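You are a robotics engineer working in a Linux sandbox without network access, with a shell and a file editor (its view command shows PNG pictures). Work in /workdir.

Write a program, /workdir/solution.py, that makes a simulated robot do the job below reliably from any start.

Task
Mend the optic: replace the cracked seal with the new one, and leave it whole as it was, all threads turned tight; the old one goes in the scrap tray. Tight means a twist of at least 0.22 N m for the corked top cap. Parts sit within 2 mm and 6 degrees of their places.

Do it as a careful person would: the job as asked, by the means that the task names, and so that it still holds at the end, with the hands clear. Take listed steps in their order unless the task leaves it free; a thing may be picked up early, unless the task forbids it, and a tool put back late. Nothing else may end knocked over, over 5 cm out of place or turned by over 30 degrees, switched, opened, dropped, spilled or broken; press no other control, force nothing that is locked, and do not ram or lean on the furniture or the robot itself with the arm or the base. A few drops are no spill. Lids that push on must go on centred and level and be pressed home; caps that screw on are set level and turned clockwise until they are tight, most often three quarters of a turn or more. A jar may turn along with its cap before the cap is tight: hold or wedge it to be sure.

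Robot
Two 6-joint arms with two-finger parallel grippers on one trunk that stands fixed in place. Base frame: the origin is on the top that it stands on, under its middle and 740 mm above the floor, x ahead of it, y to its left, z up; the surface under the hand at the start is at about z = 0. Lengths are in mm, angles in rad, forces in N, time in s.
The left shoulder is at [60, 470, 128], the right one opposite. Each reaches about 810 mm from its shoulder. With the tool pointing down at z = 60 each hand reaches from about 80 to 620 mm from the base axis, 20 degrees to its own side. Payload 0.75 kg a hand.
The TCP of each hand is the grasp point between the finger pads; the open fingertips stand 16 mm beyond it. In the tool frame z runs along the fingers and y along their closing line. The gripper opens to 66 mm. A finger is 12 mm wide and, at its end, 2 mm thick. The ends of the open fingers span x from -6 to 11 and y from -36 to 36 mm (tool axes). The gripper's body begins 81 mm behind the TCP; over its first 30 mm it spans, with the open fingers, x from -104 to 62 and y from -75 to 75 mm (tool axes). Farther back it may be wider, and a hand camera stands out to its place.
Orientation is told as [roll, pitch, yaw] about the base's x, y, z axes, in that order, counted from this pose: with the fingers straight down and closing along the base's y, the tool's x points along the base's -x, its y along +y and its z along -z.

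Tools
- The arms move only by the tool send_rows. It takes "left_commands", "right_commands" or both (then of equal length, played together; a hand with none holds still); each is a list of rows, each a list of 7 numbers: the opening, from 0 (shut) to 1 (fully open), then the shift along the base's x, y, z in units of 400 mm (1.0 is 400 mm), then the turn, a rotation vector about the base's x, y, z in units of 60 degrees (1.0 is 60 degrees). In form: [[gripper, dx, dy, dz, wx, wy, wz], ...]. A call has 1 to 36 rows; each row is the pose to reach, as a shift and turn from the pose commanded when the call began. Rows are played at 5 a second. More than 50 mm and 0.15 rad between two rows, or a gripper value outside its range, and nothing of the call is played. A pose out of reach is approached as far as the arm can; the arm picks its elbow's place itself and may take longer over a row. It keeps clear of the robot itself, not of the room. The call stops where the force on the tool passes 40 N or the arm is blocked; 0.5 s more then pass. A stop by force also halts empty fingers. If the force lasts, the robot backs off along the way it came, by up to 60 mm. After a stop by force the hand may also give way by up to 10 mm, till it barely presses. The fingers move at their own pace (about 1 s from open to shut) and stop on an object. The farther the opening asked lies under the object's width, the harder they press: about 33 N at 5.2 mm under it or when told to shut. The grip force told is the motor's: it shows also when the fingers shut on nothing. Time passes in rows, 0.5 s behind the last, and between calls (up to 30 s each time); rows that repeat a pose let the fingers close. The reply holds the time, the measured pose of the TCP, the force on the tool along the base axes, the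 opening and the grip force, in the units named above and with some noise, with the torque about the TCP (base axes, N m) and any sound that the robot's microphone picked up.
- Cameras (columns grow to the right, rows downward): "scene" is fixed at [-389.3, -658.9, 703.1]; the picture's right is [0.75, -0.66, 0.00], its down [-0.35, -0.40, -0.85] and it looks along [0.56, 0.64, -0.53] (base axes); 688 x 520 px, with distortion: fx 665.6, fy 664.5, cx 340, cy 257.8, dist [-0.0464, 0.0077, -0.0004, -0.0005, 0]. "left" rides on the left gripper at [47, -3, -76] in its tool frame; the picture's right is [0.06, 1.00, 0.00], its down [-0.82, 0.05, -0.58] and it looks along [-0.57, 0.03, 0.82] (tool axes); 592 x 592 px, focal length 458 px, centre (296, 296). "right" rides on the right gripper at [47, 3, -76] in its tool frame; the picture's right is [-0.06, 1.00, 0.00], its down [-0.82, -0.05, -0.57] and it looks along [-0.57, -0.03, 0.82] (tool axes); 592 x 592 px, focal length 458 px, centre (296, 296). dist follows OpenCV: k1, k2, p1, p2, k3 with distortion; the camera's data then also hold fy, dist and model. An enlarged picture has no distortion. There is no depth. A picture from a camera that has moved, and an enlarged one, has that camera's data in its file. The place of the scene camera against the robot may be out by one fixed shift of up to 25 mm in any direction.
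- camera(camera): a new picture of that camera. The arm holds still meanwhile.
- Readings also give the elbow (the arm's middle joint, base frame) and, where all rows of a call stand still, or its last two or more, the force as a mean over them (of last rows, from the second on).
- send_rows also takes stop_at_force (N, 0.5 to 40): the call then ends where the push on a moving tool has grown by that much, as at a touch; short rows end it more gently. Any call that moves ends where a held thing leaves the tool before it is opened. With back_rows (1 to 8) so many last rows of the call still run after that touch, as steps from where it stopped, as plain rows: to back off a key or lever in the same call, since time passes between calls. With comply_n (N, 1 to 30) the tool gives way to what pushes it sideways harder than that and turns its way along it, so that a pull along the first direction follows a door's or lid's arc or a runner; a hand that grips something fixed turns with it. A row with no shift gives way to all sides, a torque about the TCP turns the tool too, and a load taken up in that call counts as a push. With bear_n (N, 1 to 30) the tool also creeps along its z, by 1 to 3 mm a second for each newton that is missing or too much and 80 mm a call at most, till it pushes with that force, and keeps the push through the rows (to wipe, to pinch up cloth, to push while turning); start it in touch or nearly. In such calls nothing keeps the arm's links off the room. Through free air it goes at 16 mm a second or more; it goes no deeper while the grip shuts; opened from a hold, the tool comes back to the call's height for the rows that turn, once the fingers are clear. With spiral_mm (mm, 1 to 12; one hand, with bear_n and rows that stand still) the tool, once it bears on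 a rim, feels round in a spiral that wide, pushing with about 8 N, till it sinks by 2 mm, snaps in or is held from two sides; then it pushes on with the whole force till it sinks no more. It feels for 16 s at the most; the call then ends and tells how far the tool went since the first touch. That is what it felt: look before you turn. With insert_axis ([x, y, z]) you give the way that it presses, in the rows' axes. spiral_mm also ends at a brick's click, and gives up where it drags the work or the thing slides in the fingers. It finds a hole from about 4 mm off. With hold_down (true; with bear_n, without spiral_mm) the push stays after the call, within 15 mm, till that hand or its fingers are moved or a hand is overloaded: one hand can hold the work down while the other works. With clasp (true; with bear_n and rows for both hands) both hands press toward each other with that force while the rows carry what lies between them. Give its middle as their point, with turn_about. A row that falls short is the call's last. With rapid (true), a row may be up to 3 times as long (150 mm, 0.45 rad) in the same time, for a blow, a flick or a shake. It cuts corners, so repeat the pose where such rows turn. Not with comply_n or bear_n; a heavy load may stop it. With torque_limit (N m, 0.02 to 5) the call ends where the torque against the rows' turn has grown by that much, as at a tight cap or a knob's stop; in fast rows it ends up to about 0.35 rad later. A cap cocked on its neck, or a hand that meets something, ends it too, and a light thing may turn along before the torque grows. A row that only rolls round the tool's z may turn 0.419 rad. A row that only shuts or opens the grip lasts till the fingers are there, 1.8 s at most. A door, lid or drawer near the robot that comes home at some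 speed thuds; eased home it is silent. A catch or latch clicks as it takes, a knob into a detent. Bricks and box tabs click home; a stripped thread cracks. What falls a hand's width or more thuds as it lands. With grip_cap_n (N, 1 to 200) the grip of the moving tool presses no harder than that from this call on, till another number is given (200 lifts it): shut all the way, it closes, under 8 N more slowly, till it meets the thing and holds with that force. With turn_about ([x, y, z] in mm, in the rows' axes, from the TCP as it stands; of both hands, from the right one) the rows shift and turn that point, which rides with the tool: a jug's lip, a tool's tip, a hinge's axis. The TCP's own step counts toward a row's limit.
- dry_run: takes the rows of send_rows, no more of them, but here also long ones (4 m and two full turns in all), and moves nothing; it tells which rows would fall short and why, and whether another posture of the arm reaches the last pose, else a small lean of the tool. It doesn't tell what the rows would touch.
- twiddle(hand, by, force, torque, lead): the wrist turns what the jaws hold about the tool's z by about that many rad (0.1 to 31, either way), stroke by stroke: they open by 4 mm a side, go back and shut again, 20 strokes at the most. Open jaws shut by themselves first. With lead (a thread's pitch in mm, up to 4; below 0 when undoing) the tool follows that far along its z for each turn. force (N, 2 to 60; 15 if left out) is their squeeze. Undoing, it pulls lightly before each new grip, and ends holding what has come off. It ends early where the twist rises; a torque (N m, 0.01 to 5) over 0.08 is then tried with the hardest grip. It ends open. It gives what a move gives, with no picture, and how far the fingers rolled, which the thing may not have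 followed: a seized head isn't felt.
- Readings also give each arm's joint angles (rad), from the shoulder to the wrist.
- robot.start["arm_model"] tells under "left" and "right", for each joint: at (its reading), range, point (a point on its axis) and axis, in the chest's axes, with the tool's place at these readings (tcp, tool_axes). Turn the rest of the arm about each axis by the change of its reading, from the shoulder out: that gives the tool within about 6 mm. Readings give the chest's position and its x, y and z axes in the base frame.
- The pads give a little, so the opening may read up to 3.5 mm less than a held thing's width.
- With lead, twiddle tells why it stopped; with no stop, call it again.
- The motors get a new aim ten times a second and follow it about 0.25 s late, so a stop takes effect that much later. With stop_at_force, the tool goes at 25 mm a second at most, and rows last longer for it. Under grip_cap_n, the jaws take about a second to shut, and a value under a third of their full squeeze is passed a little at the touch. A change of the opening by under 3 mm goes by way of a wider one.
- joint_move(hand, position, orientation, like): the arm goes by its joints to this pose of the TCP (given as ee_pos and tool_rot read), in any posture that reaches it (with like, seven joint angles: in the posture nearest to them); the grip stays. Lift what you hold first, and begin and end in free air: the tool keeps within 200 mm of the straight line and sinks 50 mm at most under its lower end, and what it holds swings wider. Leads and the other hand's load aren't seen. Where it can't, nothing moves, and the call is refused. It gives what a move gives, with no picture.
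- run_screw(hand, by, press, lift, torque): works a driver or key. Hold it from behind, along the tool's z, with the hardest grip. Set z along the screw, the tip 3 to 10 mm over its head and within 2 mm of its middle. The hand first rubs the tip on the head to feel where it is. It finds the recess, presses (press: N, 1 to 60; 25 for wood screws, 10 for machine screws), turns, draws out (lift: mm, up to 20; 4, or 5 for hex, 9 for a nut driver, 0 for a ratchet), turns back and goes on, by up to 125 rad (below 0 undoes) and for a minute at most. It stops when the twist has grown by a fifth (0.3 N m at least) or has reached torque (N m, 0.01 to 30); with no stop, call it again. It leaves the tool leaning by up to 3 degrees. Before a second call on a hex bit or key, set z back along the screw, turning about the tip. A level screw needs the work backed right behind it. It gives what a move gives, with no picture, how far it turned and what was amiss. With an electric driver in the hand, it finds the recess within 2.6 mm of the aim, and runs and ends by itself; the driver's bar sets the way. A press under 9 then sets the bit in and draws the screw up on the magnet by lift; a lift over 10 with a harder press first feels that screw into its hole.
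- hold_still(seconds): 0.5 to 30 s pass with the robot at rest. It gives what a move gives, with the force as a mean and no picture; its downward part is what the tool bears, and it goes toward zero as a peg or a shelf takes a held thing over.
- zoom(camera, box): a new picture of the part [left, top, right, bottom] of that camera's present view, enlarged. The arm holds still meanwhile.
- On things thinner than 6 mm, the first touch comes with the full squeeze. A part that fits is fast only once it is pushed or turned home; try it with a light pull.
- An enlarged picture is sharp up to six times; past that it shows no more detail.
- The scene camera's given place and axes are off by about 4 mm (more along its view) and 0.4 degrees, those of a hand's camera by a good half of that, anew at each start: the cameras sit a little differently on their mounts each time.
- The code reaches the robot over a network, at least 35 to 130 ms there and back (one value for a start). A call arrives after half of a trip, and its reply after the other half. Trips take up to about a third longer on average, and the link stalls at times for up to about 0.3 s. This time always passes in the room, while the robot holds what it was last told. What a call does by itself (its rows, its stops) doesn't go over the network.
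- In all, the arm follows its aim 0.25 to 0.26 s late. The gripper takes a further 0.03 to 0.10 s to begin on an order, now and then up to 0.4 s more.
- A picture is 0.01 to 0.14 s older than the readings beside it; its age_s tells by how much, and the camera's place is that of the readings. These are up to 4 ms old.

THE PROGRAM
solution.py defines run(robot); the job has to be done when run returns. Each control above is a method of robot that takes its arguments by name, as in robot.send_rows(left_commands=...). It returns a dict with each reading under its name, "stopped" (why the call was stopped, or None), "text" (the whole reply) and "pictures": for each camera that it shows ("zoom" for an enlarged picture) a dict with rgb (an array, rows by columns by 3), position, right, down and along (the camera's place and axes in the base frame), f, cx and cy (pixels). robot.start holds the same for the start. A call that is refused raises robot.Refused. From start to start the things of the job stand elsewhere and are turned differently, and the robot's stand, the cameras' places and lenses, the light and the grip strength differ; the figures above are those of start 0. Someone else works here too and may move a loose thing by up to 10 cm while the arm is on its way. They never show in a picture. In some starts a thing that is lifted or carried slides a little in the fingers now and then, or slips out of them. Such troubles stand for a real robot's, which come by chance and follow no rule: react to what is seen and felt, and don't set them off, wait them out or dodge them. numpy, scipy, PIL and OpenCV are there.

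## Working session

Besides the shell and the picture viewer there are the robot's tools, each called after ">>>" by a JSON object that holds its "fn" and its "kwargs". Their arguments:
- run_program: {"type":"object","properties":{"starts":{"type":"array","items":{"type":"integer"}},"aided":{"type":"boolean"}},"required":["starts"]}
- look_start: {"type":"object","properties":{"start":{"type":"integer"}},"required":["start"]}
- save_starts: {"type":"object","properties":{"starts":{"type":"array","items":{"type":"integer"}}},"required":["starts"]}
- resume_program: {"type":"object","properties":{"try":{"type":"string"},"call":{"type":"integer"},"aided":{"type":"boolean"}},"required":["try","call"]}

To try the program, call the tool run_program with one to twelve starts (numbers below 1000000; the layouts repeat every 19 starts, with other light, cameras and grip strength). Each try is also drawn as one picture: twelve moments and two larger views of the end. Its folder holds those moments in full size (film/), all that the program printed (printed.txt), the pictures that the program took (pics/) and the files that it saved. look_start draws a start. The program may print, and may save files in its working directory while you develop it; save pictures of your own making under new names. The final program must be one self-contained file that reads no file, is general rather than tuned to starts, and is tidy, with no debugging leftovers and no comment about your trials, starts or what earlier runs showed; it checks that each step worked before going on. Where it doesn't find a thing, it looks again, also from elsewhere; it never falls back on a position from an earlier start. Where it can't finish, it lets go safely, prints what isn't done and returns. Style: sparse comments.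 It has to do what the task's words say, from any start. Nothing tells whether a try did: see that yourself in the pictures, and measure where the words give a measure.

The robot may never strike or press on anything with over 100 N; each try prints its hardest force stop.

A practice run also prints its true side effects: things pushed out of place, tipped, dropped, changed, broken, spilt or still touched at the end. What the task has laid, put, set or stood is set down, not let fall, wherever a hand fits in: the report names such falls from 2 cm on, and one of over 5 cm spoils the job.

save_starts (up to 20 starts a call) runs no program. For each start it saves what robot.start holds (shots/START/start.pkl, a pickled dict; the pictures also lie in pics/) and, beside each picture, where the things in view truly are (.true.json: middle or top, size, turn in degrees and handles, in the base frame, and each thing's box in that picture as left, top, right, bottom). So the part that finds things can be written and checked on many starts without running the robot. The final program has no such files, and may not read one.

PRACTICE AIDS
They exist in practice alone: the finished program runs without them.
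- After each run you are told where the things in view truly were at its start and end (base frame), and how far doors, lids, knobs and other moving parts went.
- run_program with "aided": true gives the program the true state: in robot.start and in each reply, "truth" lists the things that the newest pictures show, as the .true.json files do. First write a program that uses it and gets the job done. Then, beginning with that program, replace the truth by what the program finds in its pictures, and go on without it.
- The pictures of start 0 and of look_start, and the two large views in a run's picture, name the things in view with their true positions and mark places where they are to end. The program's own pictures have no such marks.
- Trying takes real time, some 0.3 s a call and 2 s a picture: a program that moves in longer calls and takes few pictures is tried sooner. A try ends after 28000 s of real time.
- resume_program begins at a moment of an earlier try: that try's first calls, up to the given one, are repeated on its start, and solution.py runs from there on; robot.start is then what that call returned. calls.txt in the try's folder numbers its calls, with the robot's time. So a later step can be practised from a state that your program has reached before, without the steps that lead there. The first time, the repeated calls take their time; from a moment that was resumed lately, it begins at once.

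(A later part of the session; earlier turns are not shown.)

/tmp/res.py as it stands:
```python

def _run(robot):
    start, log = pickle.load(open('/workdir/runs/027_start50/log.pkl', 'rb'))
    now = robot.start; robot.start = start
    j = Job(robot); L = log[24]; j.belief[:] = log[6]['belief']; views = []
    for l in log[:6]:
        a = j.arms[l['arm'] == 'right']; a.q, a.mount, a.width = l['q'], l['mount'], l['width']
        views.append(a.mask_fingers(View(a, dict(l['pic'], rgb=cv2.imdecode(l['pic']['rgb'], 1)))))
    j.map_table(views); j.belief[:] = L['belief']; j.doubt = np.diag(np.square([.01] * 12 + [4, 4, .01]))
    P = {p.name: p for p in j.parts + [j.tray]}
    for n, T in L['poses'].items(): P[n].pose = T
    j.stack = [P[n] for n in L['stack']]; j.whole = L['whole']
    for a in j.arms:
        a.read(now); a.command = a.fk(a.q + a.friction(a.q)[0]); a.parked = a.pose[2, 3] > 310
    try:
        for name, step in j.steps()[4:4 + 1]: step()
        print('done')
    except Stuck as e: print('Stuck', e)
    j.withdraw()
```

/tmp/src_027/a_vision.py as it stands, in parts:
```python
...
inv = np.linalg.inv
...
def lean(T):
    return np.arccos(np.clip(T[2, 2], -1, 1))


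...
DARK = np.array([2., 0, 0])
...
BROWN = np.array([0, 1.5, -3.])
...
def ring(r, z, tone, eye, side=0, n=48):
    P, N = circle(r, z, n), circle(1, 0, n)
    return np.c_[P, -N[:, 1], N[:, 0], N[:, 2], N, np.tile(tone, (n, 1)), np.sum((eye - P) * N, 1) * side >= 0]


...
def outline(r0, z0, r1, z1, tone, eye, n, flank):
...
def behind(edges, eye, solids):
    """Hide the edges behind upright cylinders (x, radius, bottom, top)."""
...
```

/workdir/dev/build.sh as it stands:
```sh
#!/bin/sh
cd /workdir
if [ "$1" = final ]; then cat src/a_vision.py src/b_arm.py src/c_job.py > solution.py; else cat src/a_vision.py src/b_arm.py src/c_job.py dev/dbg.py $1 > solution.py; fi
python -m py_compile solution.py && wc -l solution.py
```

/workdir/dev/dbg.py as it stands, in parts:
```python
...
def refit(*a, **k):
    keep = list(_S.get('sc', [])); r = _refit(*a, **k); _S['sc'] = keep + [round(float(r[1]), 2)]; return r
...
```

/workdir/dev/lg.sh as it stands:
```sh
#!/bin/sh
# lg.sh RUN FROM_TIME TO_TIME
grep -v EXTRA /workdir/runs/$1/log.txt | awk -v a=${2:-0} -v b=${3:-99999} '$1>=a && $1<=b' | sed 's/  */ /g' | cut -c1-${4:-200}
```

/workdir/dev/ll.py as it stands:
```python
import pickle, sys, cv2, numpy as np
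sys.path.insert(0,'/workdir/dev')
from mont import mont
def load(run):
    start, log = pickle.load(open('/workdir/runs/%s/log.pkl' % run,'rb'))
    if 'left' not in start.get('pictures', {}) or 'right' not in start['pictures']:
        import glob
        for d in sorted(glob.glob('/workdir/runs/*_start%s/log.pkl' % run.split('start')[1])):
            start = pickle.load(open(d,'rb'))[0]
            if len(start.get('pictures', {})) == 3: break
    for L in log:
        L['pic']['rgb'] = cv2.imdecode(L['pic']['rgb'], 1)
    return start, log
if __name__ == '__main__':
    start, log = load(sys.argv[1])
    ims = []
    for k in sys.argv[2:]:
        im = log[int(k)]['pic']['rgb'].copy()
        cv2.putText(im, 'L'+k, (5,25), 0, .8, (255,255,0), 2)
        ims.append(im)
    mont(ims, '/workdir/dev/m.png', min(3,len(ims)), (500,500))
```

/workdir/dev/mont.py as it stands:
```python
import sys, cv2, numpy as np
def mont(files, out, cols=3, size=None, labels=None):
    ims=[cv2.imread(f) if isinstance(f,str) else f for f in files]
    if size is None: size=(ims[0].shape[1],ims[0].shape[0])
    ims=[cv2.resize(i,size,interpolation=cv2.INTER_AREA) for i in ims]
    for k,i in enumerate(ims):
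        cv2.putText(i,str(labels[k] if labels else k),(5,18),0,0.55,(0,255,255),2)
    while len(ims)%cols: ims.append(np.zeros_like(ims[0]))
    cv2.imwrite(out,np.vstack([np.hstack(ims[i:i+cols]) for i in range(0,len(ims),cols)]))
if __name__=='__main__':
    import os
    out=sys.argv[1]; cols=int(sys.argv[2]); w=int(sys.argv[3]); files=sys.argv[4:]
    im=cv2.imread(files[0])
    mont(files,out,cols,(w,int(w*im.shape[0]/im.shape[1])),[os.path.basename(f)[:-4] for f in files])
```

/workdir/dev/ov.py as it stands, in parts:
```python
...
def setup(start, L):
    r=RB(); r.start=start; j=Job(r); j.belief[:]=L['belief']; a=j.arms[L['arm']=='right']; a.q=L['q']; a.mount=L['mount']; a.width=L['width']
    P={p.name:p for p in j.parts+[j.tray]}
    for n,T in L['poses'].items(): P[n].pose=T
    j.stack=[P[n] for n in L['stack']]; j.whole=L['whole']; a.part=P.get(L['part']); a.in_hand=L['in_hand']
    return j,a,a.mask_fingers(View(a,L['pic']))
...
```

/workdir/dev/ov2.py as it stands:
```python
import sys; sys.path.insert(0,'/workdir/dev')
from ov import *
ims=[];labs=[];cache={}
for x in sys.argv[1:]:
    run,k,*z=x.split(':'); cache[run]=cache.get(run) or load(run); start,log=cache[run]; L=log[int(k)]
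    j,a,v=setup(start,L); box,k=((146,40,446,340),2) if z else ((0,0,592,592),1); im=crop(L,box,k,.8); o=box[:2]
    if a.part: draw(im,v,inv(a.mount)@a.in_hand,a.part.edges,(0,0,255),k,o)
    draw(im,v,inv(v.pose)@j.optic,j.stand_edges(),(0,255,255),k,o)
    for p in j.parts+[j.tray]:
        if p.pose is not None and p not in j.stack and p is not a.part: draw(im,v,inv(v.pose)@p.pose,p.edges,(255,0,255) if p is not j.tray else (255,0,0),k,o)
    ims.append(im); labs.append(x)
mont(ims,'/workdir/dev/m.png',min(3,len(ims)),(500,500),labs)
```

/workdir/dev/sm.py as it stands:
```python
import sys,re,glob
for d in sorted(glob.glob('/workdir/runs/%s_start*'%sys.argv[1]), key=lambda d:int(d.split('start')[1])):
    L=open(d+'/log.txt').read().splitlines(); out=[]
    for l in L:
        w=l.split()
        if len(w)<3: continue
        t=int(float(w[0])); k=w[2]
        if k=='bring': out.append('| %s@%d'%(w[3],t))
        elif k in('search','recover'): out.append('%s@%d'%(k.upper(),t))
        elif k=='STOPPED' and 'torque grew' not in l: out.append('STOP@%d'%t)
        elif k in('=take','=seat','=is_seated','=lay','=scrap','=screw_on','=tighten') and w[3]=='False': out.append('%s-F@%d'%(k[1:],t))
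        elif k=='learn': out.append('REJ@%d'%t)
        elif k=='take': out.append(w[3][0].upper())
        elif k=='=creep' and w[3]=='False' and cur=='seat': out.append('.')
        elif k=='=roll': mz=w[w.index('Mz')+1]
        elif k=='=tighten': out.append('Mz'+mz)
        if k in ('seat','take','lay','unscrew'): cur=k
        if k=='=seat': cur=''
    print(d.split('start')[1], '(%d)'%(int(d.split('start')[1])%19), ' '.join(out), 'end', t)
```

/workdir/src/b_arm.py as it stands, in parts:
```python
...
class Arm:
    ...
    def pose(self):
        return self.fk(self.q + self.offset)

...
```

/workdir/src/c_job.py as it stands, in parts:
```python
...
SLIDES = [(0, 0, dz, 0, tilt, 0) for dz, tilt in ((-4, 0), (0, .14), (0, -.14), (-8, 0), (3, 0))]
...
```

```bash
cd /workdir && grep -c can_play runs/040_start50/log.txt; dev/lg.sh 040_start50 357 9999 180 | grep -v 'can_play False' | head -50
```

```text
91
 358.8 c18 =look L6 [] hand[ 169.9 -329. 329.3] optic[140.9 -37.2] 
 358.8 c18 =find True new seal [0.1, 0.0, 0.0, 0.0, 0.0, 0.94] [ 4.8 -367.6 5.9] t0.0 TRUE[ -3. -366. 6.] t0
 358.8 c18 =search 
 358.8 c18 =take False 
 358.8 c107 =can_play True every row is in reach
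 358.8 c107 =plan_grasp right yaw 126 pitch 0.62
 358.8 c107 take right new seal 2.2058292791840897 0.62
 400.5 c109 =travel right [ -26.1 -325.7 72. ] yaw 126 miss [ 0.7 0.3 -0.5]
 400.5 c110 =look L7 [] hand[ -25.4 -325.4 71.5] optic[140.9 -37.2] 
 400.5 c110 =find True new seal [0.87] [ -0.5 -366. 5.8] t0.0 TRUE[ -3. -366. 6.] t0
 400.5 c110 =sight True 
 402.2 c111 =goto True [-1.2 -0.3 -0.3 0.3 0.1 -0.1]
 404.2 c112 =goto True [ 0.8 -1.4 1. -0.3 -0.1 0.2]
 404.2 c113 =look L8 [] hand[ -12. -350.5 28.2] optic[140.9 -37.2] 
 404.2 c113 =find True new seal [0.86] [ -0.1 -366.4 5.6] t0.0 TRUE[ -3. -366. 6.] t0
 404.2 c113 =sight True 
 407.4 c115 =goto True [ 0.2 0. 0.7 -0.3 -0.4 0. ]
 411.7 c119 =creep True to 14.8 at [ -5.9 -357.3 14.7] 
 413.5 c120 =close w 42.1
 415.3 c122 =look L9 [0.98] hand[ -14.5 -345.7 33.7] optic[140.9 -37.2] held[-0.3 -0.1 18.5] t35.5 -> [ -8.1 -354.2 24.2] t1.5 TRUE[ -10. -354. 24.] t1
 415.3 c122 =take True 
 415.3 c122 lay_aside right
 415.3 c122 lay right [ -20. -204. 0.]
 434.0 c126 =travel right [ -10.2 -207.8 40.2] yaw -21 miss [ 1.3 1.6 -1.2]
 434.0 c127 =look L10 [1.0] hand[ -8.9 -206.1 39. ] optic[140.9 -37.2] held[-0.3 -0.1 18.5] t35.4 -> [ -18.7 -202.4 29.3] t0.1 TRUE[ -19. -203. 29.] t1
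 436.0 c128 =goto True [-0.1 0.8 12.7 0.1 -0.2 0.2]
 443.0 c134 =creep False to 0.3 at [ -10.6 -206.9 15.2] [ -20.4 -203.2 5.4] t0.5 TRUE[ -21. -204. 6.] t0
 447.8 c137 =lay True 
 447.8 c138 =look L11 [] hand[ -10.1 -209.3 86.5] optic[140.9 -37.2] 
 447.8 c138 =find True new seal [1.0] [ -20. -204.3 5.8] t0.0 TRUE[ -20. -204. 6.] t0
 447.8 c138 =sight True 
 447.8 c138 =lay_aside True 
 447.8 c139 =can_play True every row is in reach
 447.8 c139 =plan_grasp right yaw 34 pitch 0.00
 447.8 c139 take right new seal 0.6033219750116836 0
 456.1 c141 =travel right [ -16.7 -202. 85. ] yaw 34 miss [ 0.6 -1.4 0.9]
 456.1 c142 =look L12 [] hand[ -16. -203.5 85.9] optic[140.9 -37.2] 
 456.1 c142 =find True new seal [1.0] [ -18.9 -203.9 5.1] t0.0 TRUE[ -20. -204. 6.] t0
 456.1 c142 =sight True 
 457.8 c143 =goto True [-0.4 -0.1 0.5 -0.2 0.2 -0.1]
 459.9 c144 =goto True [-0.1 2.1 11.9 0. -0.2 0.1]
 459.9 c145 =look L13 [] hand[ -16.9 -195.4 28.8] optic[140.9 -37.2] 
 459.9 c145 =find True new seal [0.99] [ -19.3 -203.3 5.1] t0.0 TRUE[ -20. -204. 6.] t0
 459.9 c145 =sight True 
 461.6 c146 =goto True [-0.2 -0.2 11.9 -0.4 -0. -0.1]
 467.2 c151 =creep True to 16.9 at [ -16.4 -200.3 16.9] 
 469.2 c152 =close w 41.4
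 471.0 c154 =look L14 [0.95] hand[ -16.7 -198.9 41.6] optic[140.9 -37.2] held[ 4.2 -0. 17.3] t0.6 -> [ -20.1 -201.4 29.9] t0.6 TRUE[ -21. -202. 30.] t1
 471.0 c154 =take True 
 471.0 c154 fit_on right
```

```bash
cd /workdir && dev/res.sh 027_start51 24 3 3
```

```text
1347 solution.py
call 192
```

>>> {"fn": "resume_program", "kwargs": {"try": "027_start51", "call": 191, "aided": true}}

```text
start 51: the program ran to its end; ended at 532 s after 130 calls; force stops 0; side effects: none; picture: runs/041_start51/film.png
truly, at the start (base frame, mm): seal middle [49.0, -205.0, 6.0], turned 100.0 degrees; sight tube middle [140.0, -90.0, 99.0], turned -90.0 degrees; corked top cap middle [140.0, -90.0, 140.0], turned -90.0 degrees; cracked seal middle [140.0, -90.0, 76.0], turned -90.0 degrees; scrap tray top [120.0, 160.0, 4.0], turned -86.0 degrees; leaflet middle [362.0, -221.0, 133.0], turned -87.0 degrees
truly, at the end (base frame, mm): seal middle [49.0, -205.0, 6.0], turned 100.0 degrees; sight tube middle [189.0, 39.0, 21.0], turned -138.0 degrees; corked top cap middle [193.0, -216.0, 20.0], turned 39.0 degrees; cracked seal middle [115.0, 160.0, 10.0], turned 134.0 degrees; scrap tray top [120.0, 160.0, 4.0], turned -86.0 degrees; leaflet middle [362.0, -221.0, 133.0], turned -87.0 degrees; scrap tray middle [120.0, 160.0, 14.0], turned -86.0 degrees
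done
```

```bash
cd /workdir && grep -c can_play runs/041_start51/log.txt; dev/lg.sh 041_start51 366 9999 170 | grep -v 'can_play False' | head -40
```

```text
24
 367.8 c18 =look L6 [] hand[ 168.7 -330.3 329.7] optic[142.4 -90. ] 
 367.8 c18 =find True cracked seal [0.67, 0.64, 0.27, 0.33, 0.36, 0.39] [33.5 45. 5.9] t0.0 TRUE[32. 46. 6.] t0
 367.8 c18 =search 
 367.8 c18 =take False 
 367.8 c41 =can_play True every row is in reach
 367.8 c41 =plan_grasp left yaw 42 pitch 0.62
 367.8 c41 take left cracked seal 0.7468675159082383 0.62
 386.7 c43 =travel left [71.1 79.9 72.2] yaw 42 miss [ 1. 1.6 -1.3]
 386.7 c44 =look L7 [] hand[72. 81.5 71. ] optic[142.4 -90. ] 
 386.7 c44 =find True cracked seal [0.64, 0.64] [31.2 49.9 4.9] t0.0 TRUE[32. 46. 6.] t0
 386.7 c44 =sight True 
 388.7 c45 =goto True [-0.3 -1. 0.4 -0. -0.2 -0.2]
 390.7 c46 =goto True [ 0.3 -1.3 0.3 -0. -0. -0.1]
 390.7 c47 =look L8 [] hand[46.3 62.2 28. ] optic[142.4 -90. ] 
 390.7 c47 =find True cracked seal [0.62, 0.62] [31.5 50.9 5.2] t0.0 TRUE[32. 46. 6.] t0
 390.7 c47 =sight True 
 392.9 c48 =goto True [-0.5 0.3 1. -0. -0.3 -0. ]
 396.2 c51 =creep True to 15.8 at [39.1 59.4 15.7] 
 398.1 c52 =close w 41.4
 398.9 c54 =look L9 [0.65] hand[39.3 59.8 16.2] optic[142.4 -90. ] held[-1. 0.1 20.5] t27.5 -> [31.6 52.9 4.3] t7.9 TRUE[32. 47. 6.] t0
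 398.9 c54 =take True 
 398.9 c54 lay_aside left
 398.9 c54 lay left [256. 132. 0.]
 413.0 c57 =travel left [264.4 133.7 43.7] yaw 12 miss [ 1.6 -0.9 2.6]
 413.0 c58 =look L10 [0.31] hand[266. 132.8 46.3] optic[142.4 -90. ] held[-1. 0.1 20.5] t27.5 -> [257.5 131. 33.2] t0.5 TRUE[260. 126. 30.] t37
 415.4 c59 =goto True [ 0.2 1.8 14.5 -0. 0.4 -0.3]
 417.4 c61 =creep False to 3.7 at [267.1 132.6 33.2] [259. 130.6 19.9] t1.9 TRUE[261. 125. 17.] t35
 419.1 c62 =lay False 
 419.1 c62 lay left [328. 132. 0.]
 427.0 c64 =travel left [336.6 132.5 43.7] yaw 4 miss [ 2.3 -0.8 3.4]
 427.0 c65 =look L11 [0.4] hand[338.9 131.7 47.1] optic[142.4 -90. ] held[-1. 0.1 20.5] t27.5 -> [330.3 131.1 33.9] t0.3 TRUE[332. 126. 31.] t35
 429.4 c66 =goto True [-0.4 0.4 13.5 -0. -0.1 0. ]
 431.5 c68 =creep False to 3.7 at [338.5 130.5 31.8] [330.3 129.6 18.4] t1.9 TRUE[332. 125. 16.] t30
 433.2 c69 =lay False 
 433.2 c69 lay left [400. 132. 0.]
 441.1 c71 =travel left [408.6 132.3 43.7] yaw 3 miss [-2.7 -0.1 0.7]
 441.1 c72 =look L12 [0.52] hand[405.8 132.2 44.4] optic[142.4 -90. ] held[-2. 0.3 19. ] t35.8 -> [398.1 132.1 32.1] t8.3 TRUE[398. 127. 29.] t29
 446.8 c76 =creep True to 28.6 at [412.3 131. 28.8] [403. 130.6 17.6] t1.3 TRUE[403. 126. 14.] t21
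 446.8 c76 =goto True [ 0.7 0.3 12.3 -0.1 0.2 0.2]
 451.4 c80 =creep False to 1.5 at [412.8 131.6 24.2] [403.5 131.1 13. ] t1.2 TRUE[403. 127. 10.] t13
```

```bash
cd /workdir && dev/build.sh && cp -r src /tmp/src_042
```

```text
1328 solution.py
```

>>> {"fn": "run_program", "kwargs": {"starts": [57,60,61,62,64,65,66,68,69,70,73,75], "aided": true}}

```text
start 57: the program ran to its end; ended at 595 s after 330 calls; force stops 0; side effects: none; picture: runs/042_start57/film.png
truly, at the start (base frame, mm): seal middle [32.0, -137.0, 6.0], turned -40.0 degrees; sight tube middle [140.0, -40.0, 99.0], turned -90.0 degrees; corked top cap middle [140.0, -40.0, 140.0], turned -90.0 degrees; cracked seal middle [140.0, -40.0, 76.0], turned -90.0 degrees; leaflet middle [349.0, -240.0, 133.0], turned -85.0 degrees; scrap tray middle [120.0, 210.0, 14.0], turned -86.0 degrees
truly, at the end (base frame, mm): seal middle [140.0, -40.0, 75.0], turned -55.0 degrees; sight tube middle [139.0, -40.0, 99.0], turned -75.0 degrees; corked top cap middle [140.0, -40.0, 140.0], turned -62.0 degrees; cracked seal middle [122.0, 211.0, 10.0], turned -142.0 degrees; scrap tray top [120.0, 210.0, 4.0], turned -86.0 degrees; leaflet middle [349.0, -240.0, 133.0], turned -85.0 degrees; scrap tray middle [120.0, 210.0, 14.0], turned -86.0 degrees
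The optic is mended.

start 60: the program ran to its end; ended at 587 s after 331 calls; force stops 0; side effects: none; picture: runs/042_start60/film.png
truly, at the start (base frame, mm): seal middle [168.0, 172.0, 6.0], turned -38.0 degrees; sight tube middle [160.0, 40.0, 99.0], turned 90.0 degrees; corked top cap middle [160.0, 40.0, 140.0], turned 90.0 degrees; cracked seal middle [160.0, 40.0, 76.0], turned 90.0 degrees; scrap tray middle [180.0, -210.0, 14.0], turned 94.0 degrees
truly, at the end (base frame, mm): seal middle [160.0, 40.0, 75.0], turned -46.0 degrees; sight tube middle [160.0, 40.0, 99.0], turned 105.0 degrees; corked top cap middle [160.0, 40.0, 140.0], turned -137.0 degrees; cracked seal middle [185.0, -217.0, 10.0], turned 29.0 degrees; scrap tray top [183.0, -215.0, 4.0], turned 94.0 degrees; scrap tray middle [183.0, -215.0, 14.0], turned 94.0 degrees
The optic is mended.

start 61: the program ran to its end; ended at 651 s after 384 calls; force stops 0; side effects: none; picture: runs/042_start61/film.png
truly, at the start (base frame, mm): seal middle [136.0, -262.0, 6.0], turned -176.0 degrees; sight tube middle [140.0, -40.0, 99.0], turned -90.0 degrees; corked top cap middle [140.0, -40.0, 140.0], turned -90.0 degrees; cracked seal middle [140.0, -40.0, 76.0], turned -90.0 degrees; scrap tray top [120.0, 210.0, 4.0], turned -86.0 degrees; leaflet middle [364.0, -64.0, 133.0], turned -75.0 degrees
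truly, at the end (base frame, mm): seal middle [140.0, -40.0, 75.0], turned -169.0 degrees; sight tube middle [140.0, -39.0, 99.0], turned -139.0 degrees; corked top cap middle [140.0, -40.0, 140.0], turned 87.0 degrees; cracked seal middle [121.0, 211.0, 10.0], turned -149.0 degrees; scrap tray top [120.0, 210.0, 4.0], turned -86.0 degrees; scrap tray middle [120.0, 210.0, 14.0], turned -86.0 degrees; leaflet middle [364.0, -64.0, 133.0], turned -75.0 degrees
The optic is mended.

start 62: the program ran to its end; ended at 678 s after 392 calls; force stops 0; side effects: none; picture: runs/042_start62/film.png
truly, at the start (base frame, mm): seal middle [116.0, -73.0, 6.0], turned 159.0 degrees; sight tube middle [140.0, 60.0, 99.0], turned -90.0 degrees; corked top cap middle [140.0, 60.0, 140.0], turned -90.0 degrees; cracked seal middle [140.0, 60.0, 76.0], turned -90.0 degrees; scrap tray top [120.0, 310.0, 4.0], turned -86.0 degrees; leaflet middle [380.0, 79.0, 133.0], turned -96.0 degrees; scrap tray middle [120.0, 310.0, 14.0], turned -86.0 degrees
truly, at the end (base frame, mm): seal middle [140.0, 60.0, 75.0], turned 165.0 degrees; sight tube middle [139.0, 60.0, 99.0], turned -117.0 degrees; corked top cap middle [140.0, 60.0, 140.0], turned -117.0 degrees; cracked seal middle [116.0, 309.0, 10.0], turned -15.0 degrees; scrap tray top [120.0, 310.0, 4.0], turned -86.0 degrees; scrap tray middle [120.0, 310.0, 14.0], turned -86.0 degrees; leaflet middle [380.0, 79.0, 133.0], turned -96.0 degrees
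The optic is mended.

start 64: the program ran to its end; ended at 808 s after 489 calls; force stops 0; side effects: none; picture: runs/042_start64/film.png
truly, at the start (base frame, mm): seal middle [138.0, 65.0, 6.0], turned 39.0 degrees; sight tube middle [10.0, 90.0, 99.0], turned 90.0 degrees; corked top cap middle [10.0, 90.0, 140.0], turned 90.0 degrees; cracked seal middle [10.0, 90.0, 76.0], turned 90.0 degrees; scrap tray top [30.0, -160.0, 4.0], turned 94.0 degrees
truly, at the end (base frame, mm): seal middle [10.0, 90.0, 75.0], turned 6.0 degrees; sight tube middle [10.0, 90.0, 99.0], turned -18.0 degrees; corked top cap middle [10.0, 90.0, 140.0], turned 104.0 degrees; cracked seal middle [37.0, -159.0, 10.0], turned -111.0 degrees; scrap tray top [30.0, -160.0, 4.0], turned 94.0 degrees; scrap tray middle [30.0, -160.0, 14.0], turned 94.0 degrees
The optic is mended.

start 65: the program ran to its end; ended at 629 s after 346 calls; force stops 0; side effects: none; picture: runs/042_start65/film.png
truly, at the start (base frame, mm): seal middle [52.0, -153.0, 6.0], turned 88.0 degrees; sight tube middle [140.0, -40.0, 99.0], turned -90.0 degrees; corked top cap middle [140.0, -40.0, 140.0], turned -90.0 degrees; cracked seal middle [140.0, -40.0, 76.0], turned -90.0 degrees; scrap tray top [120.0, 210.0, 4.0], turned -86.0 degrees; leaflet middle [370.0, -233.0, 133.0], turned -89.0 degrees; scrap tray middle [120.0, 210.0, 14.0], turned -86.0 degrees
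truly, at the end (base frame, mm): seal middle [140.0, -40.0, 75.0], turned 74.0 degrees; sight tube middle [141.0, -40.0, 99.0], turned -11.0 degrees; corked top cap middle [140.0, -40.0, 140.0], turned -33.0 degrees; cracked seal middle [115.0, 213.0, 10.0], turned -30.0 degrees; scrap tray top [120.0, 210.0, 4.0], turned -86.0 degrees; leaflet middle [370.0, -233.0, 133.0], turned -89.0 degrees; scrap tray middle [120.0, 210.0, 14.0], turned -86.0 degrees
The optic is mended.

start 66: the program ran to its end; ended at 589 s after 331 calls; force stops 0; side effects: none; picture: runs/042_start66/film.png
truly, at the start (base frame, mm): seal middle [253.0, 69.0, 6.0], turned -168.0 degrees; sight tube middle [160.0, 40.0, 99.0], turned 90.0 degrees; corked top cap middle [160.0, 40.0, 140.0], turned 90.0 degrees; cracked seal middle [160.0, 40.0, 76.0], turned 90.0 degrees; scrap tray top [180.0, -210.0, 4.0], turned 94.0 degrees; scrap tray middle [180.0, -210.0, 14.0], turned 94.0 degrees
truly, at the end (base frame, mm): seal middle [160.0, 40.0, 75.0], turned 179.0 degrees; sight tube middle [160.0, 41.0, 99.0], turned -6.0 degrees; corked top cap middle [160.0, 40.0, 140.0], turned -40.0 degrees; cracked seal middle [179.0, -211.0, 10.0], turned 21.0 degrees; scrap tray top [180.0, -210.0, 4.0], turned 94.0 degrees; scrap tray middle [180.0, -210.0, 14.0], turned 94.0 degrees
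The optic is mended.

start 68: the program ran to its end; ended at 610 s after 356 calls; force stops 0; side effects: none; picture: runs/042_start68/film.png
truly, at the start (base frame, mm): seal middle [270.0, -188.0, 6.0], turned 136.0 degrees; sight tube middle [140.0, -90.0, 99.0], turned -90.0 degrees; corked top cap middle [140.0, -90.0, 140.0], turned -90.0 degrees; cracked seal middle [140.0, -90.0, 76.0], turned -90.0 degrees; scrap tray top [120.0, 160.0, 4.0], turned -86.0 degrees; leaflet middle [420.0, -221.0, 133.0], turned -91.0 degrees
truly, at the end (base frame, mm): seal middle [140.0, -90.0, 75.0], turned 160.0 degrees; sight tube middle [141.0, -90.0, 99.0], turned -119.0 degrees; corked top cap middle [140.0, -90.0, 140.0], turned -4.0 degrees; cracked seal middle [124.0, 159.0, 10.0], turned -94.0 degrees; scrap tray top [120.0, 160.0, 4.0], turned -86.0 degrees; leaflet middle [420.0, -221.0, 133.0], turned -91.0 degrees; scrap tray middle [120.0, 160.0, 14.0], turned -86.0 degrees
The optic is mended.

start 69: the program ran to its end; ended at 628 s after 351 calls; force stops 0; side effects: none; picture: runs/042_start69/film.png
truly, at the start (base frame, mm): seal middle [3.0, -271.0, 6.0], turned -155.0 degrees; sight tube middle [140.0, -40.0, 99.0], turned -90.0 degrees; corked top cap middle [140.0, -40.0, 140.0], turned -90.0 degrees; cracked seal middle [140.0, -40.0, 76.0], turned -90.0 degrees; scrap tray top [120.0, 210.0, 4.0], turned -86.0 degrees; leaflet middle [434.0, -154.0, 133.0], turned -94.0 degrees
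truly, at the end (base frame, mm): seal middle [140.0, -40.0, 75.0], turned 179.0 degrees; sight tube middle [141.0, -41.0, 99.0], turned -73.0 degrees; corked top cap middle [140.0, -40.0, 140.0], turned 23.0 degrees; cracked seal middle [122.0, 211.0, 10.0], turned -142.0 degrees; scrap tray top [120.0, 210.0, 4.0], turned -86.0 degrees; scrap tray middle [120.0, 210.0, 14.0], turned -86.0 degrees; leaflet middle [434.0, -154.0, 133.0], turned -94.0 degrees
The optic is mended.

start 70: the program ran to its end; ended at 663 s after 385 calls; force stops 0; side effects: none; picture: runs/042_start70/film.png
truly, at the start (base frame, mm): seal middle [49.0, -205.0, 6.0], turned 100.0 degrees; sight tube middle [140.0, -90.0, 99.0], turned -90.0 degrees; corked top cap middle [140.0, -90.0, 140.0], turned -90.0 degrees; cracked seal middle [140.0, -90.0, 76.0], turned -90.0 degrees; scrap tray top [120.0, 160.0, 4.0], turned -86.0 degrees; leaflet middle [362.0, -221.0, 133.0], turned -87.0 degrees
truly, at the end (base frame, mm): seal middle [140.0, -90.0, 75.0], turned 84.0 degrees; sight tube middle [140.0, -90.0, 99.0], turned -67.0 degrees; corked top cap middle [140.0, -90.0, 140.0], turned 44.0 degrees; cracked seal middle [116.0, 158.0, 10.0], turned -109.0 degrees; scrap tray top [120.0, 160.0, 4.0], turned -86.0 degrees; leaflet middle [362.0, -221.0, 133.0], turned -87.0 degrees; scrap tray middle [120.0, 160.0, 14.0], turned -86.0 degrees
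The optic is mended.

start 73: the program ran to its end; ended at 662 s after 406 calls; force stops 0; side effects: none; picture: runs/042_start73/film.png
truly, at the start (base frame, mm): seal middle [98.0, -219.0, 6.0], turned 141.0 degrees; sight tube middle [90.0, -90.0, 99.0], turned -90.0 degrees; corked top cap middle [90.0, -90.0, 140.0], turned -90.0 degrees; cracked seal middle [90.0, -90.0, 76.0], turned -90.0 degrees; scrap tray top [70.0, 160.0, 4.0], turned -86.0 degrees; leaflet middle [379.0, -187.0, 133.0], turned -103.0 degrees
truly, at the end (base frame, mm): seal middle [90.0, -90.0, 75.0], turned 118.0 degrees; sight tube middle [90.0, -90.0, 99.0], turned -99.0 degrees; corked top cap middle [90.0, -90.0, 140.0], turned -24.0 degrees; cracked seal middle [72.0, 161.0, 10.0], turned -161.0 degrees; scrap tray top [70.0, 160.0, 4.0], turned -86.0 degrees; leaflet middle [379.0, -187.0, 133.0], turned -103.0 degrees; scrap tray middle [70.0, 160.0, 14.0], turned -86.0 degrees
The optic is mended.

start 75: the program ran to its end; ended at 535 s after 312 calls; force stops 0; side effects: none; picture: runs/042_start75/film.png
truly, at the start (base frame, mm): seal middle [116.0, 129.0, 6.0], turned -74.0 degrees; sight tube middle [140.0, 10.0, 99.0], turned -90.0 degrees; corked top cap middle [140.0, 10.0, 140.0], turned -90.0 degrees; cracked seal middle [140.0, 10.0, 76.0], turned -90.0 degrees; scrap tray top [120.0, 260.0, 4.0], turned -86.0 degrees; scrap tray middle [120.0, 260.0, 14.0], turned -86.0 degrees; leaflet middle [392.0, 24.0, 133.0], turned -78.0 degrees
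truly, at the end (base frame, mm): seal middle [140.0, 10.0, 75.0], turned -74.0 degrees; sight tube middle [139.0, 10.0, 99.0], turned -91.0 degrees; corked top cap middle [140.0, 10.0, 140.0], turned 4.0 degrees; cracked seal middle [120.0, 259.0, 10.0], turned -99.0 degrees; scrap tray top [121.0, 260.0, 4.0], turned -86.0 degrees; scrap tray middle [121.0, 260.0, 14.0], turned -86.0 degrees
The optic is mended.
```

```bash
cd /workdir && python dev/sm.py 042
```

```text
57 (0) | cap@26 R | tube@216 R | cracked@255 L | new@323 R . | tube@378 R . | cap@421 R . Mz0.57 end 594
60 (3) | cap@25 L | tube@214 L | cracked@257 R | new@327 L REJ@364 . REJ@373 | tube@378 L . | cap@422 L . Mz0.54 end 586
61 (4) | cap@24 R | tube@223 R | cracked@266 L | new@328 R . . REJ@406 . | tube@423 R . | cap@467 R . Mz0.59 end 650
62 (5) | cap@24 L | tube@221 L | cracked@260 L | new@311 L . | tube@355 L SEARCH@363 take-F@385 L . | cap@434 L seat-F@468 screw_on-F@489 L . Mz0.53 end 678
64 (7) | cap@24 L | tube@220 L | cracked@262 L R | new@375 L . | tube@436 L . | cap@484 L . Mz0.55 end 807
65 (8) | cap@26 R | tube@236 R | cracked@286 L | new@355 R . | tube@423 R . | cap@466 R . Mz0.58 end 629
66 (9) | cap@26 L | tube@216 L | cracked@264 R | new@326 L . | tube@384 L . | cap@424 L . Mz0.56 end 589
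68 (11) | cap@24 R | tube@211 R | cracked@248 R L | new@354 R . | tube@405 R . | cap@457 R take-F@463 R . Mz0.58 end 609
69 (12) | cap@25 R | tube@242 R | cracked@282 L | new@351 R . | tube@404 R . | cap@446 R . Mz0.60 end 628
70 (13) | cap@24 R | tube@220 R | cracked@263 R L | new@365 R . | tube@434 R . | cap@480 R . Mz0.50 end 663
73 (16) | cap@24 R | tube@225 R | cracked@267 R L | new@383 R . | tube@439 R . | cap@485 R . Mz0.53 end 662
75 (18) | cap@24 L | tube@193 L | cracked@234 L | new@289 L . | tube@330 L . | cap@371 L take-F@377 L . Mz0.66 end 535
```

```bash
cd /workdir && dev/lg.sh 042_start60 283 378 190 | grep -v "=approach\| approach" | head -52
```

```text
 283.3 c155 =goto True [-0.5 -0.3 0.9 0. 0.1 0. ]
 285.6 c156 =goto True [ 0.3 -0.2 9.9 -0.4 -0. 0.1]
 285.6 c157 =look L19 [0.74] hand[155.8 37.5 97.8] optic[155.8 31.6] 
 285.6 c157 =sight True cracked seal [0.78] off[-0.6 2.4 -0.2] [155.2 34.2 75.3] t1.8 TRUE[160. 40. 76.] t0
 287.9 c158 =goto True [ 0.3 0.4 10. -0.2 0.2 -0.1]
 292.3 c162 =creep True to 88.5 at [154.8 38.3 86.4] 
 294.1 c163 =close w 41.6
 298.6 c167 =creep True to 98.7 at [154.8 39.5 99.3] 
 301.2 c169 =look L20 [0.99, 0.96] hand[153.5 39.2 168. ] optic[155.1 31.4] held[ 4.3 -0.2 16.6] t1.0 -> [153.9 35.3 156.7] t0.5 TRUE[159. 42. 156.] t2
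 301.2 c169 =take True 
 301.2 c169 scrap right
 301.2 c169 inspect_tray right
 306.4 c170 =travel right [ 140.2 -248. 150. ] yaw 32 miss [-0.4 -0.3 -2.3]
 306.4 c171 =look L21 [0.99] hand[ 139.8 -248.3 147.7] optic[155.1 31.4] held[ 4.6 -0.2 16.5] t1.0 -> [ 136. -250.9 136.7] t1.3 TRUE[ 140. -245. 136.] t0
 306.4 c171 =find True scrap tray [0.78] [ 176.3 -219.2 13.2] t0.0 TRUE[ 180. -210. 14.] t0
 306.4 c171 =inspect_tray 
 306.4 c171 lay right [ 176.3 -219.2 4. ] 
 309.9 c172 =travel right [ 179.9 -216.8 65.6] yaw 33 miss [-0.8 0. -1.6]
 309.9 c173 =look L22 [1.0] hand[ 179.1 -216.8 64. ] optic[155.1 31.5] held[ 4.7 -0.1 16.4] t1.2 -> [ 175.4 -219.2 53. ] t0.2 TRUE[ 180. -214. 52.] t1
 312.1 c174 =goto True [ 0.3 0.7 12. 0.2 -0. -0.1]
 318.9 c180 =creep False to 5.4 at [ 180.5 -215.3 22. ] [ 176.9 -217.6 11. ] t0.3 TRUE[ 182. -212. 10.] t2
 323.6 c183 =lay True 
 323.6 c183 inspect_tray right
 327.6 c185 =travel right [ 138.6 -243.8 149.2] yaw 33 miss [-0.3 -0.6 -0.6]
 327.6 c186 =look L23 [] hand[ 138.3 -244.4 148.6] optic[155.1 31.5] 
 327.6 c186 =find True scrap tray [0.97] [ 177.6 -225.7 15.7] t0.0 TRUE[ 183. -215. 14.] t0
 327.6 c186 =inspect_tray 
 327.6 c186 =find True cracked seal [0.66, 0.68] [ 182.6 -224. 6.2] t0.0 TRUE[ 185. -217. 10.] t0
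 327.6 c186 =scrap True 
 327.6 c186 bring new seal 
 327.6 c186 =plan_grasp left yaw -46 pitch 0.00
 327.6 c186 take left new seal -0.8031386343326856 0
 337.9 c189 =travel right [ 170. -330. 330.] yaw 94 miss [-1.5 -0.8 -0.4]
 342.5 c190 =travel left [171.6 166.9 85. ] yaw -46 miss [ 0.1 -0.3 -1.2]
 342.5 c191 =look L24 [] hand[171.7 166.6 83.8] optic[155.1 31.4] 
 342.5 c191 =find True new seal [0.96] [169.5 162. 6.7] t0.0 TRUE[168. 172. 6.] t0
 342.5 c191 =sight True 
 344.2 c192 =goto True [-0.5 0.5 -0.3 -0.2 -0. 0.3]
 346.2 c193 =goto True [ 0.4 0.5 12.4 -0. -0. -0.1]
 346.2 c194 =look L25 [] hand[174. 156. 31.] optic[155. 31.5] 
 346.2 c194 =find True new seal [0.99] [169.5 162. 6.2] t0.0 TRUE[168. 172. 6.] t0
 346.2 c194 =sight True 
 346.2 c194 =goto True [ 0.3 0.6 12.9 0. -0. -0.1]
 352.3 c199 =creep True to 18.0 at [173.1 159.4 18.2] 
 354.1 c200 =close w 41.5
 355.9 c202 =look L26 [0.91] hand[173.9 158.8 43.5] optic[155. 31.5] held[ 3.7 0.1 17.3] t0.3 -> [171.4 161.6 31.7] t0.4 TRUE[170. 172. 31.] t0
 355.9 c202 =take True 
 355.9 c202 fit_on left
 355.9 c202 seat left -0.9375990185860059 70
 361.4 c204 =travel left [157. 28.5 162.4] yaw -53 miss [-0.1 1.1 -3.9]
 361.4 c205 =look L27 [0.89, 0.92] hand[156.5 29.5 158.5] optic[154.9 31.5] held[ 3.7 0.1 17.5] t0.2 -> [154.4 32.5 146.5] t0.4 TRUE[159. 41. 146.] t0
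 361.4 c205 =goto True [-0.5 1.1 -2. 0.2 -0.1 0. ]
```

```bash
cd /workdir && dev/lg.sh 042_start62 434 470 200 | grep -v "=approach\| approach\|goto\|travel"
```

```text
 434.2 c260 =look L43 [0.7, 0.72] hand[146.4 57.8 140. ] optic[149.1 62.9] 
 434.2 c260 =sight True tube [0.97] off[-0.6 -0.2 -0.4] [148.5 62.6 98.6] t0.3 TRUE[139. 60. 99.] t0
 434.2 c260 =is_seated True 
 434.2 c260 =fit_on True 
 434.2 c260 bring cap 
 434.2 c260 =plan_grasp left yaw -58 pitch 0.00
 434.2 c260 take left cap -1.0297438440480104 0
 442.6 c264 =look L44 [] hand[183.4 180. 83.7] optic[149.1 62.9] 
 442.6 c264 =find True cap [0.83] [182.6 181.4 18.6] t0.0 TRUE[174. 179. 20.] t0
 442.6 c264 =sight True 
 446.4 c267 =look L45 [] hand[185.6 175.8 30. ] optic[149.1 62.8] 
 446.4 c267 =find True cap [0.68, 0.63] [183.3 181.5 19.7] t0.0 TRUE[174. 179. 20.] t0
 446.4 c267 =sight True 
 453.8 c273 =creep True to 19.2 at [183.9 179.8 18.7] 
 455.5 c274 =close w 41.8
 457.4 c276 =look L46 [0.62] hand[183.6 178.9 45.5] optic[149.2 62.8] held[-0.2 0.3 17.6] t6.2 -> [182.7 180.7 47.8] t6.2 TRUE[174. 178. 47.] t0
 457.4 c276 =take True 
 457.4 c276 screw_on left
 457.4 c276 =stroke [-180.8 25.5]
 457.4 c276 seat left 0.444946456368299 124.16
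 464.4 c279 =look L47 [0.65, 1.0] hand[150.4 63.2 158.6] optic[149. 62.7] held[-0.3 0.3 17.7] t6.2 -> [148.8 62.7 161. ] t0.8 TRUE[140. 60. 161.] t6
 466.7 c281 =look L48 [0.65, 1.0] hand[150.5 63.8 157.2] optic[148.9 62.7] held[-0.3 0.3 17.7] t6.2 -> [148.9 63.3 159.6] t1.3 TRUE[140. 60. 159.] t6
 468.9 c282 =seat False 
 468.9 c282 lay_aside left
 468.9 c282 lay left [196. 180. 0.]
```

```bash
cd /workdir && python dev/ov2.py 042_start62:45 042_start62:46 042_start62:47 2>&1 | tail -3
```

```text
(no output)
```

View /workdir/dev/m.png

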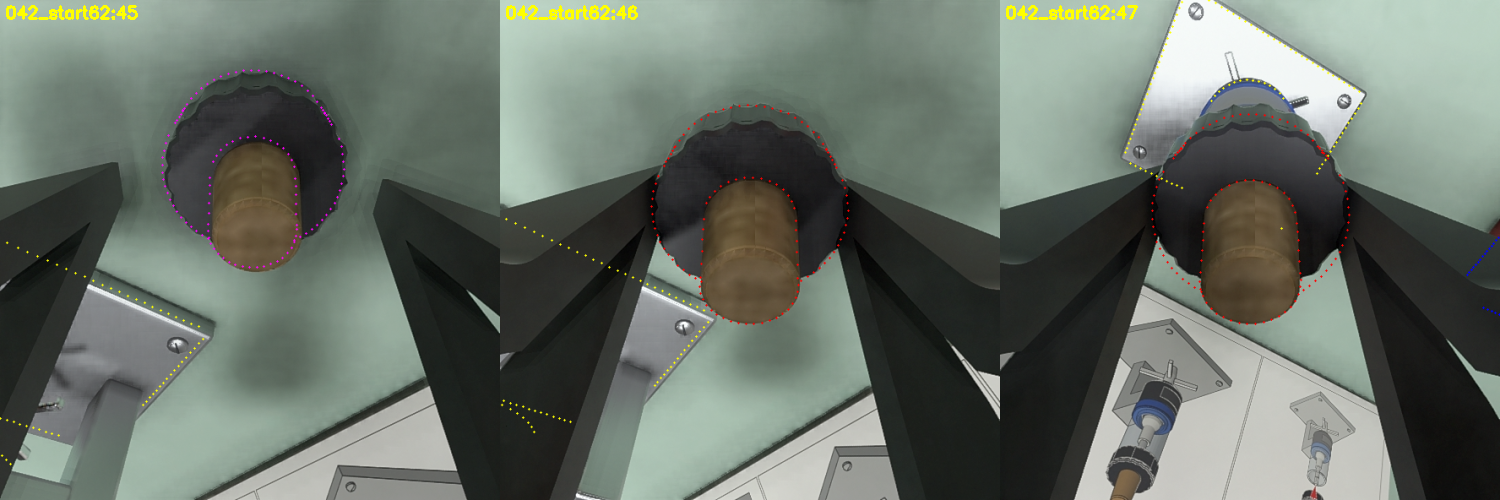

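```bash
cd /workdir && cat dev/ov.py | head -40; ls runs | sed 's/_start.*//' | uniq -c | awk '$1>3' | tr '\n' ' '
```

```text
import pickle, sys, cv2, numpy as np
sys.path.insert(0,'/workdir/dev')
for f in ('a_vision','b_arm','c_job'): exec(open('/workdir/src/%s.py'%f).read())
from mont import mont
from ll import load
np.set_printoptions(precision=1,suppress=True,linewidth=170)
class RB:
    def dry_run(s,**k): return dict(text='')
def setup(start, L):
    r=RB(); r.start=start; j=Job(r); j.belief[:]=L['belief']; a=j.arms[L['arm']=='right']; a.q=L['q']; a.mount=L['mount']; a.width=L['width']
    P={p.name:p for p in j.parts+[j.tray]}
    for n,T in L['poses'].items(): P[n].pose=T
    j.stack=[P[n] for n in L['stack']]; j.whole=L['whole']; a.part=P.get(L['part']); a.in_hand=L['in_hand']
    return j,a,a.mask_fingers(View(a,L['pic']))
def draw(im,view,T,model,col,k=1,o=(0,0)):
    e=model(inv(T)[:3,3]); u=view.pixels(carry(T,e[e[:,12]>0,:3]))
    for p in (u+.5-o)*k: cv2.circle(im,(int(p[0]),int(p[1])),1,col,-1)
def crop(L,box=(146,40,446,340),k=2,gamma=.7):
    im=L['pic']['rgb'][box[1]:box[3],box[0]:box[2],::-1]
    return cv2.resize(np.uint8(255*(im/255.)**gamma),None,fx=k,fy=k,interpolation=cv2.INTER_CUBIC)
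if __name__=='__main__':
    ims=[];labs=[];cache={}
    for x in sys.argv[1:]:
        run,k=x.split(':'); cache[run]=cache.get(run) or load(run); start,log=cache[run]; L=log[int(k)]
        j,a,v=setup(start,L); im=crop(L)
        if a.part: draw(im,v,inv(a.mount)@a.in_hand,a.part.edges,(0,0,255),2,(146,40))
        draw(im,v,inv(v.pose)@j.optic,j.stand_edges(),(0,255,255),2,(146,40))
        ims.append(im); labs.append(x)
    mont(ims,'/workdir/dev/m.png',min(3,len(ims)),(520,520),labs)
      6 004      12 021       6 024      10 025       8 026      12 027      12 042 
```

```bash
cd /workdir && cat > dev/t17.py <<'X'
import sys,glob; sys.path.insert(0,'/workdir/dev')
from ov import *
def cap2(eye):
    edges = np.vstack([outline(22, .5, 22.55, 14.7, DARK, eye, 72, 6), ring(float(sys.argv[1]), float(sys.argv[2]), DARK, eye, 1),
                       outline(10.65, 14.7, 8.85, 39.2, BROWN, eye, 36, 6)])
    return behind(edges, eye, [(0, 8.5, 18, 39)])
res=[]
for run in sorted(glob.glob('/workdir/runs/042*')+glob.glob('/workdir/runs/027*')):
    start,log=load(run.split('/')[-1]); prev=None
    for k,L in enumerate(log):
        if L['part']=='cap' and prev!='cap' and 'corked top cap' in L['truth']:
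            j,a,v=setup(start,L); row=[]
            for m in (cap_edges,cap2):
                seen,sc=refit(v,inv(a.mount)@a.in_hand,m,[2,.8,3,.02,.04,.001],(0,0,7.5),SLIDES)
                H=a.mount@seen; W=a.pose@H
                row+=[sc,np.degrees(lean(W)),np.degrees(np.arcsin(H[0,2])),H[0,3],H[2,3]]
            res.append(row+[L['truth']['corked top cap']['tilt']])
            if row[0]<.7 or abs(row[1]-row[6])>1.5: print(run[-11:],k,np.round(res[-1],2).tolist())
        prev=L['part']
R=np.array(res); print(len(R),'score',R[:,0].mean(),R[:,0].min(),R[:,5].mean(),R[:,5].min(),'tilt err',np.abs(R[:,1]-R[:,10]).mean(),np.abs(R[:,6]-R[:,10]).mean(), 'mean diff',(R[:,7:10]-R[:,2:5]).mean(0),(R[:,7:10]-R[:,2:5]).std(0))
X
python dev/t17.py 21.8 14.7
```

```text
027_start38 42 [0.69, 3.04, 0.2, 0.56, 19.47, 0.61, 3.28, 0.01, 0.74, 19.43, 3.0]
027_start40 9 [0.68, 2.43, -0.24, 0.93, 22.69, 0.65, 2.42, -0.17, 0.95, 22.61, 3.0]
027_start40 47 [0.62, 1.83, 0.42, 0.79, 18.2, 0.61, 1.49, 0.04, 1.34, 17.88, 2.0]
027_start41 9 [0.67, 1.45, 0.8, 1.16, 18.44, 0.63, 1.33, 0.32, 1.21, 18.65, 1.0]
027_start41 49 [0.66, 2.26, -0.48, 2.75, 19.12, 0.62, 2.18, -0.56, 2.73, 19.17, 2.0]
027_start42 9 [0.67, 3.43, -1.34, 2.97, 18.75, 0.65, 3.49, -1.24, 2.99, 18.68, 4.0]
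027_start42 42 [0.62, 2.41, 0.01, 0.12, 19.42, 0.62, 2.38, 0.0, 0.22, 19.33, 3.0]
027_start44 9 [0.68, 3.06, -0.15, 0.9, 21.96, 0.67, 3.33, -0.34, 0.64, 22.3, 4.0]
027_start44 47 [0.65, 2.36, -0.5, 1.54, 18.55, 0.65, 3.3, 0.23, 0.62, 19.0, 3.0]
027_start45 44 [0.64, 2.56, 0.84, 0.03, 19.86, 0.6, 2.53, 0.82, 0.29, 19.63, 3.0]
027_start46 40 [0.7, 1.99, -0.87, 1.76, 19.63, 0.62, 2.34, -0.56, 1.92, 19.31, 3.0]
027_start50 9 [0.67, 1.9, -0.14, 0.96, 17.86, 0.68, 1.97, -0.35, 0.91, 18.0, 2.0]
027_start51 9 [0.65, 1.82, -0.08, 1.55, 19.76, 0.6, 1.95, 0.41, 0.56, 20.46, 2.0]
027_start52 9 [0.66, 2.38, -0.83, 0.16, 20.35, 0.64, 2.06, -0.37, 0.51, 19.85, 2.0]
027_start52 41 [0.69, 4.71, 0.62, 0.08, 18.95, 0.65, 4.7, 0.67, 0.13, 18.89, 5.0]
027_start53 9 [0.62, 0.42, 0.24, 0.42, 19.82, 0.6, 0.65, 0.54, 0.4, 19.67, 1.0]
042_start57 9 [0.65, 2.57, -0.36, 1.76, 19.15, 0.61, 2.62, -0.54, 1.69, 19.3, 3.0]
042_start60 40 [0.64, 0.45, 0.39, 0.67, 19.99, 0.63, 0.27, 0.18, 1.24, 19.4, 0.0]
042_start61 9 [0.65, 3.37, -1.16, 2.08, 19.61, 0.61, 3.51, -0.98, 2.09, 19.52, 3.0]
042_start61 44 [0.67, 1.33, -0.25, 0.31, 19.65, 0.64, 1.37, -0.3, 0.3, 19.68, 0.0]
042_start62 46 [0.62, 6.23, 6.16, -0.18, 17.64, 0.62, 0.42, 0.12, 2.18, 18.74, 0.0]
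042_start64 9 [0.64, 3.78, 0.13, 1.58, 20.16, 0.62, 3.77, 0.23, 1.61, 20.07, 4.0]
042_start64 44 [0.68, 0.08, 0.49, 0.14, 18.66, 0.64, 0.08, 0.49, 0.14, 18.67, 0.0]
042_start65 9 [0.69, 2.22, -1.0, 0.56, 19.74, 0.62, 2.31, -0.74, 0.72, 19.46, 2.0]
042_start66 9 [0.69, 1.55, -0.1, 1.75, 19.27, 0.63, 1.65, -0.3, 1.79, 19.33, 2.0]
042_start66 40 [0.68, 0.26, -0.38, 1.15, 18.94, 0.64, 0.3, -0.39, 1.14, 18.96, 0.0]
042_start68 45 [0.62, 0.17, 0.24, 0.56, 19.47, 0.6, 0.15, 0.21, 0.78, 19.27, 0.0]
042_start69 9 [0.68, 2.3, -0.58, 1.31, 19.17, 0.67, 2.77, -1.05, 0.99, 19.69, 3.0]
042_start70 9 [0.67, 3.54, -0.4, 1.2, 22.18, 0.64, 3.56, -0.32, 1.25, 22.1, 4.0]
042_start70 44 [0.68, 0.65, -0.71, 2.37, 19.63, 0.7, 1.24, -1.43, 2.01, 20.29, 0.0]
042_start73 44 [0.7, 1.03, -0.89, 0.42, 19.63, 0.68, 0.99, -0.84, 0.41, 19.6, 0.0]
042_start75 9 [0.62, 2.72, -0.85, -0.2, 20.5, 0.61, 2.43, -1.21, 0.33, 20.23, 2.0]
042_start75 40 [0.63, 0.99, 0.31, 0.55, 20.03, 0.61, 0.98, 0.35, 0.56, 20.0, 1.0]
47 score 0.678312288470916 0.6170212765957447 0.6444671070770636 0.5964912280701754 tilt err 0.5666197762281505 0.4375484369019273 mean diff [-0.2  0.1  0. ] [0.9 0.4 0.3]
```

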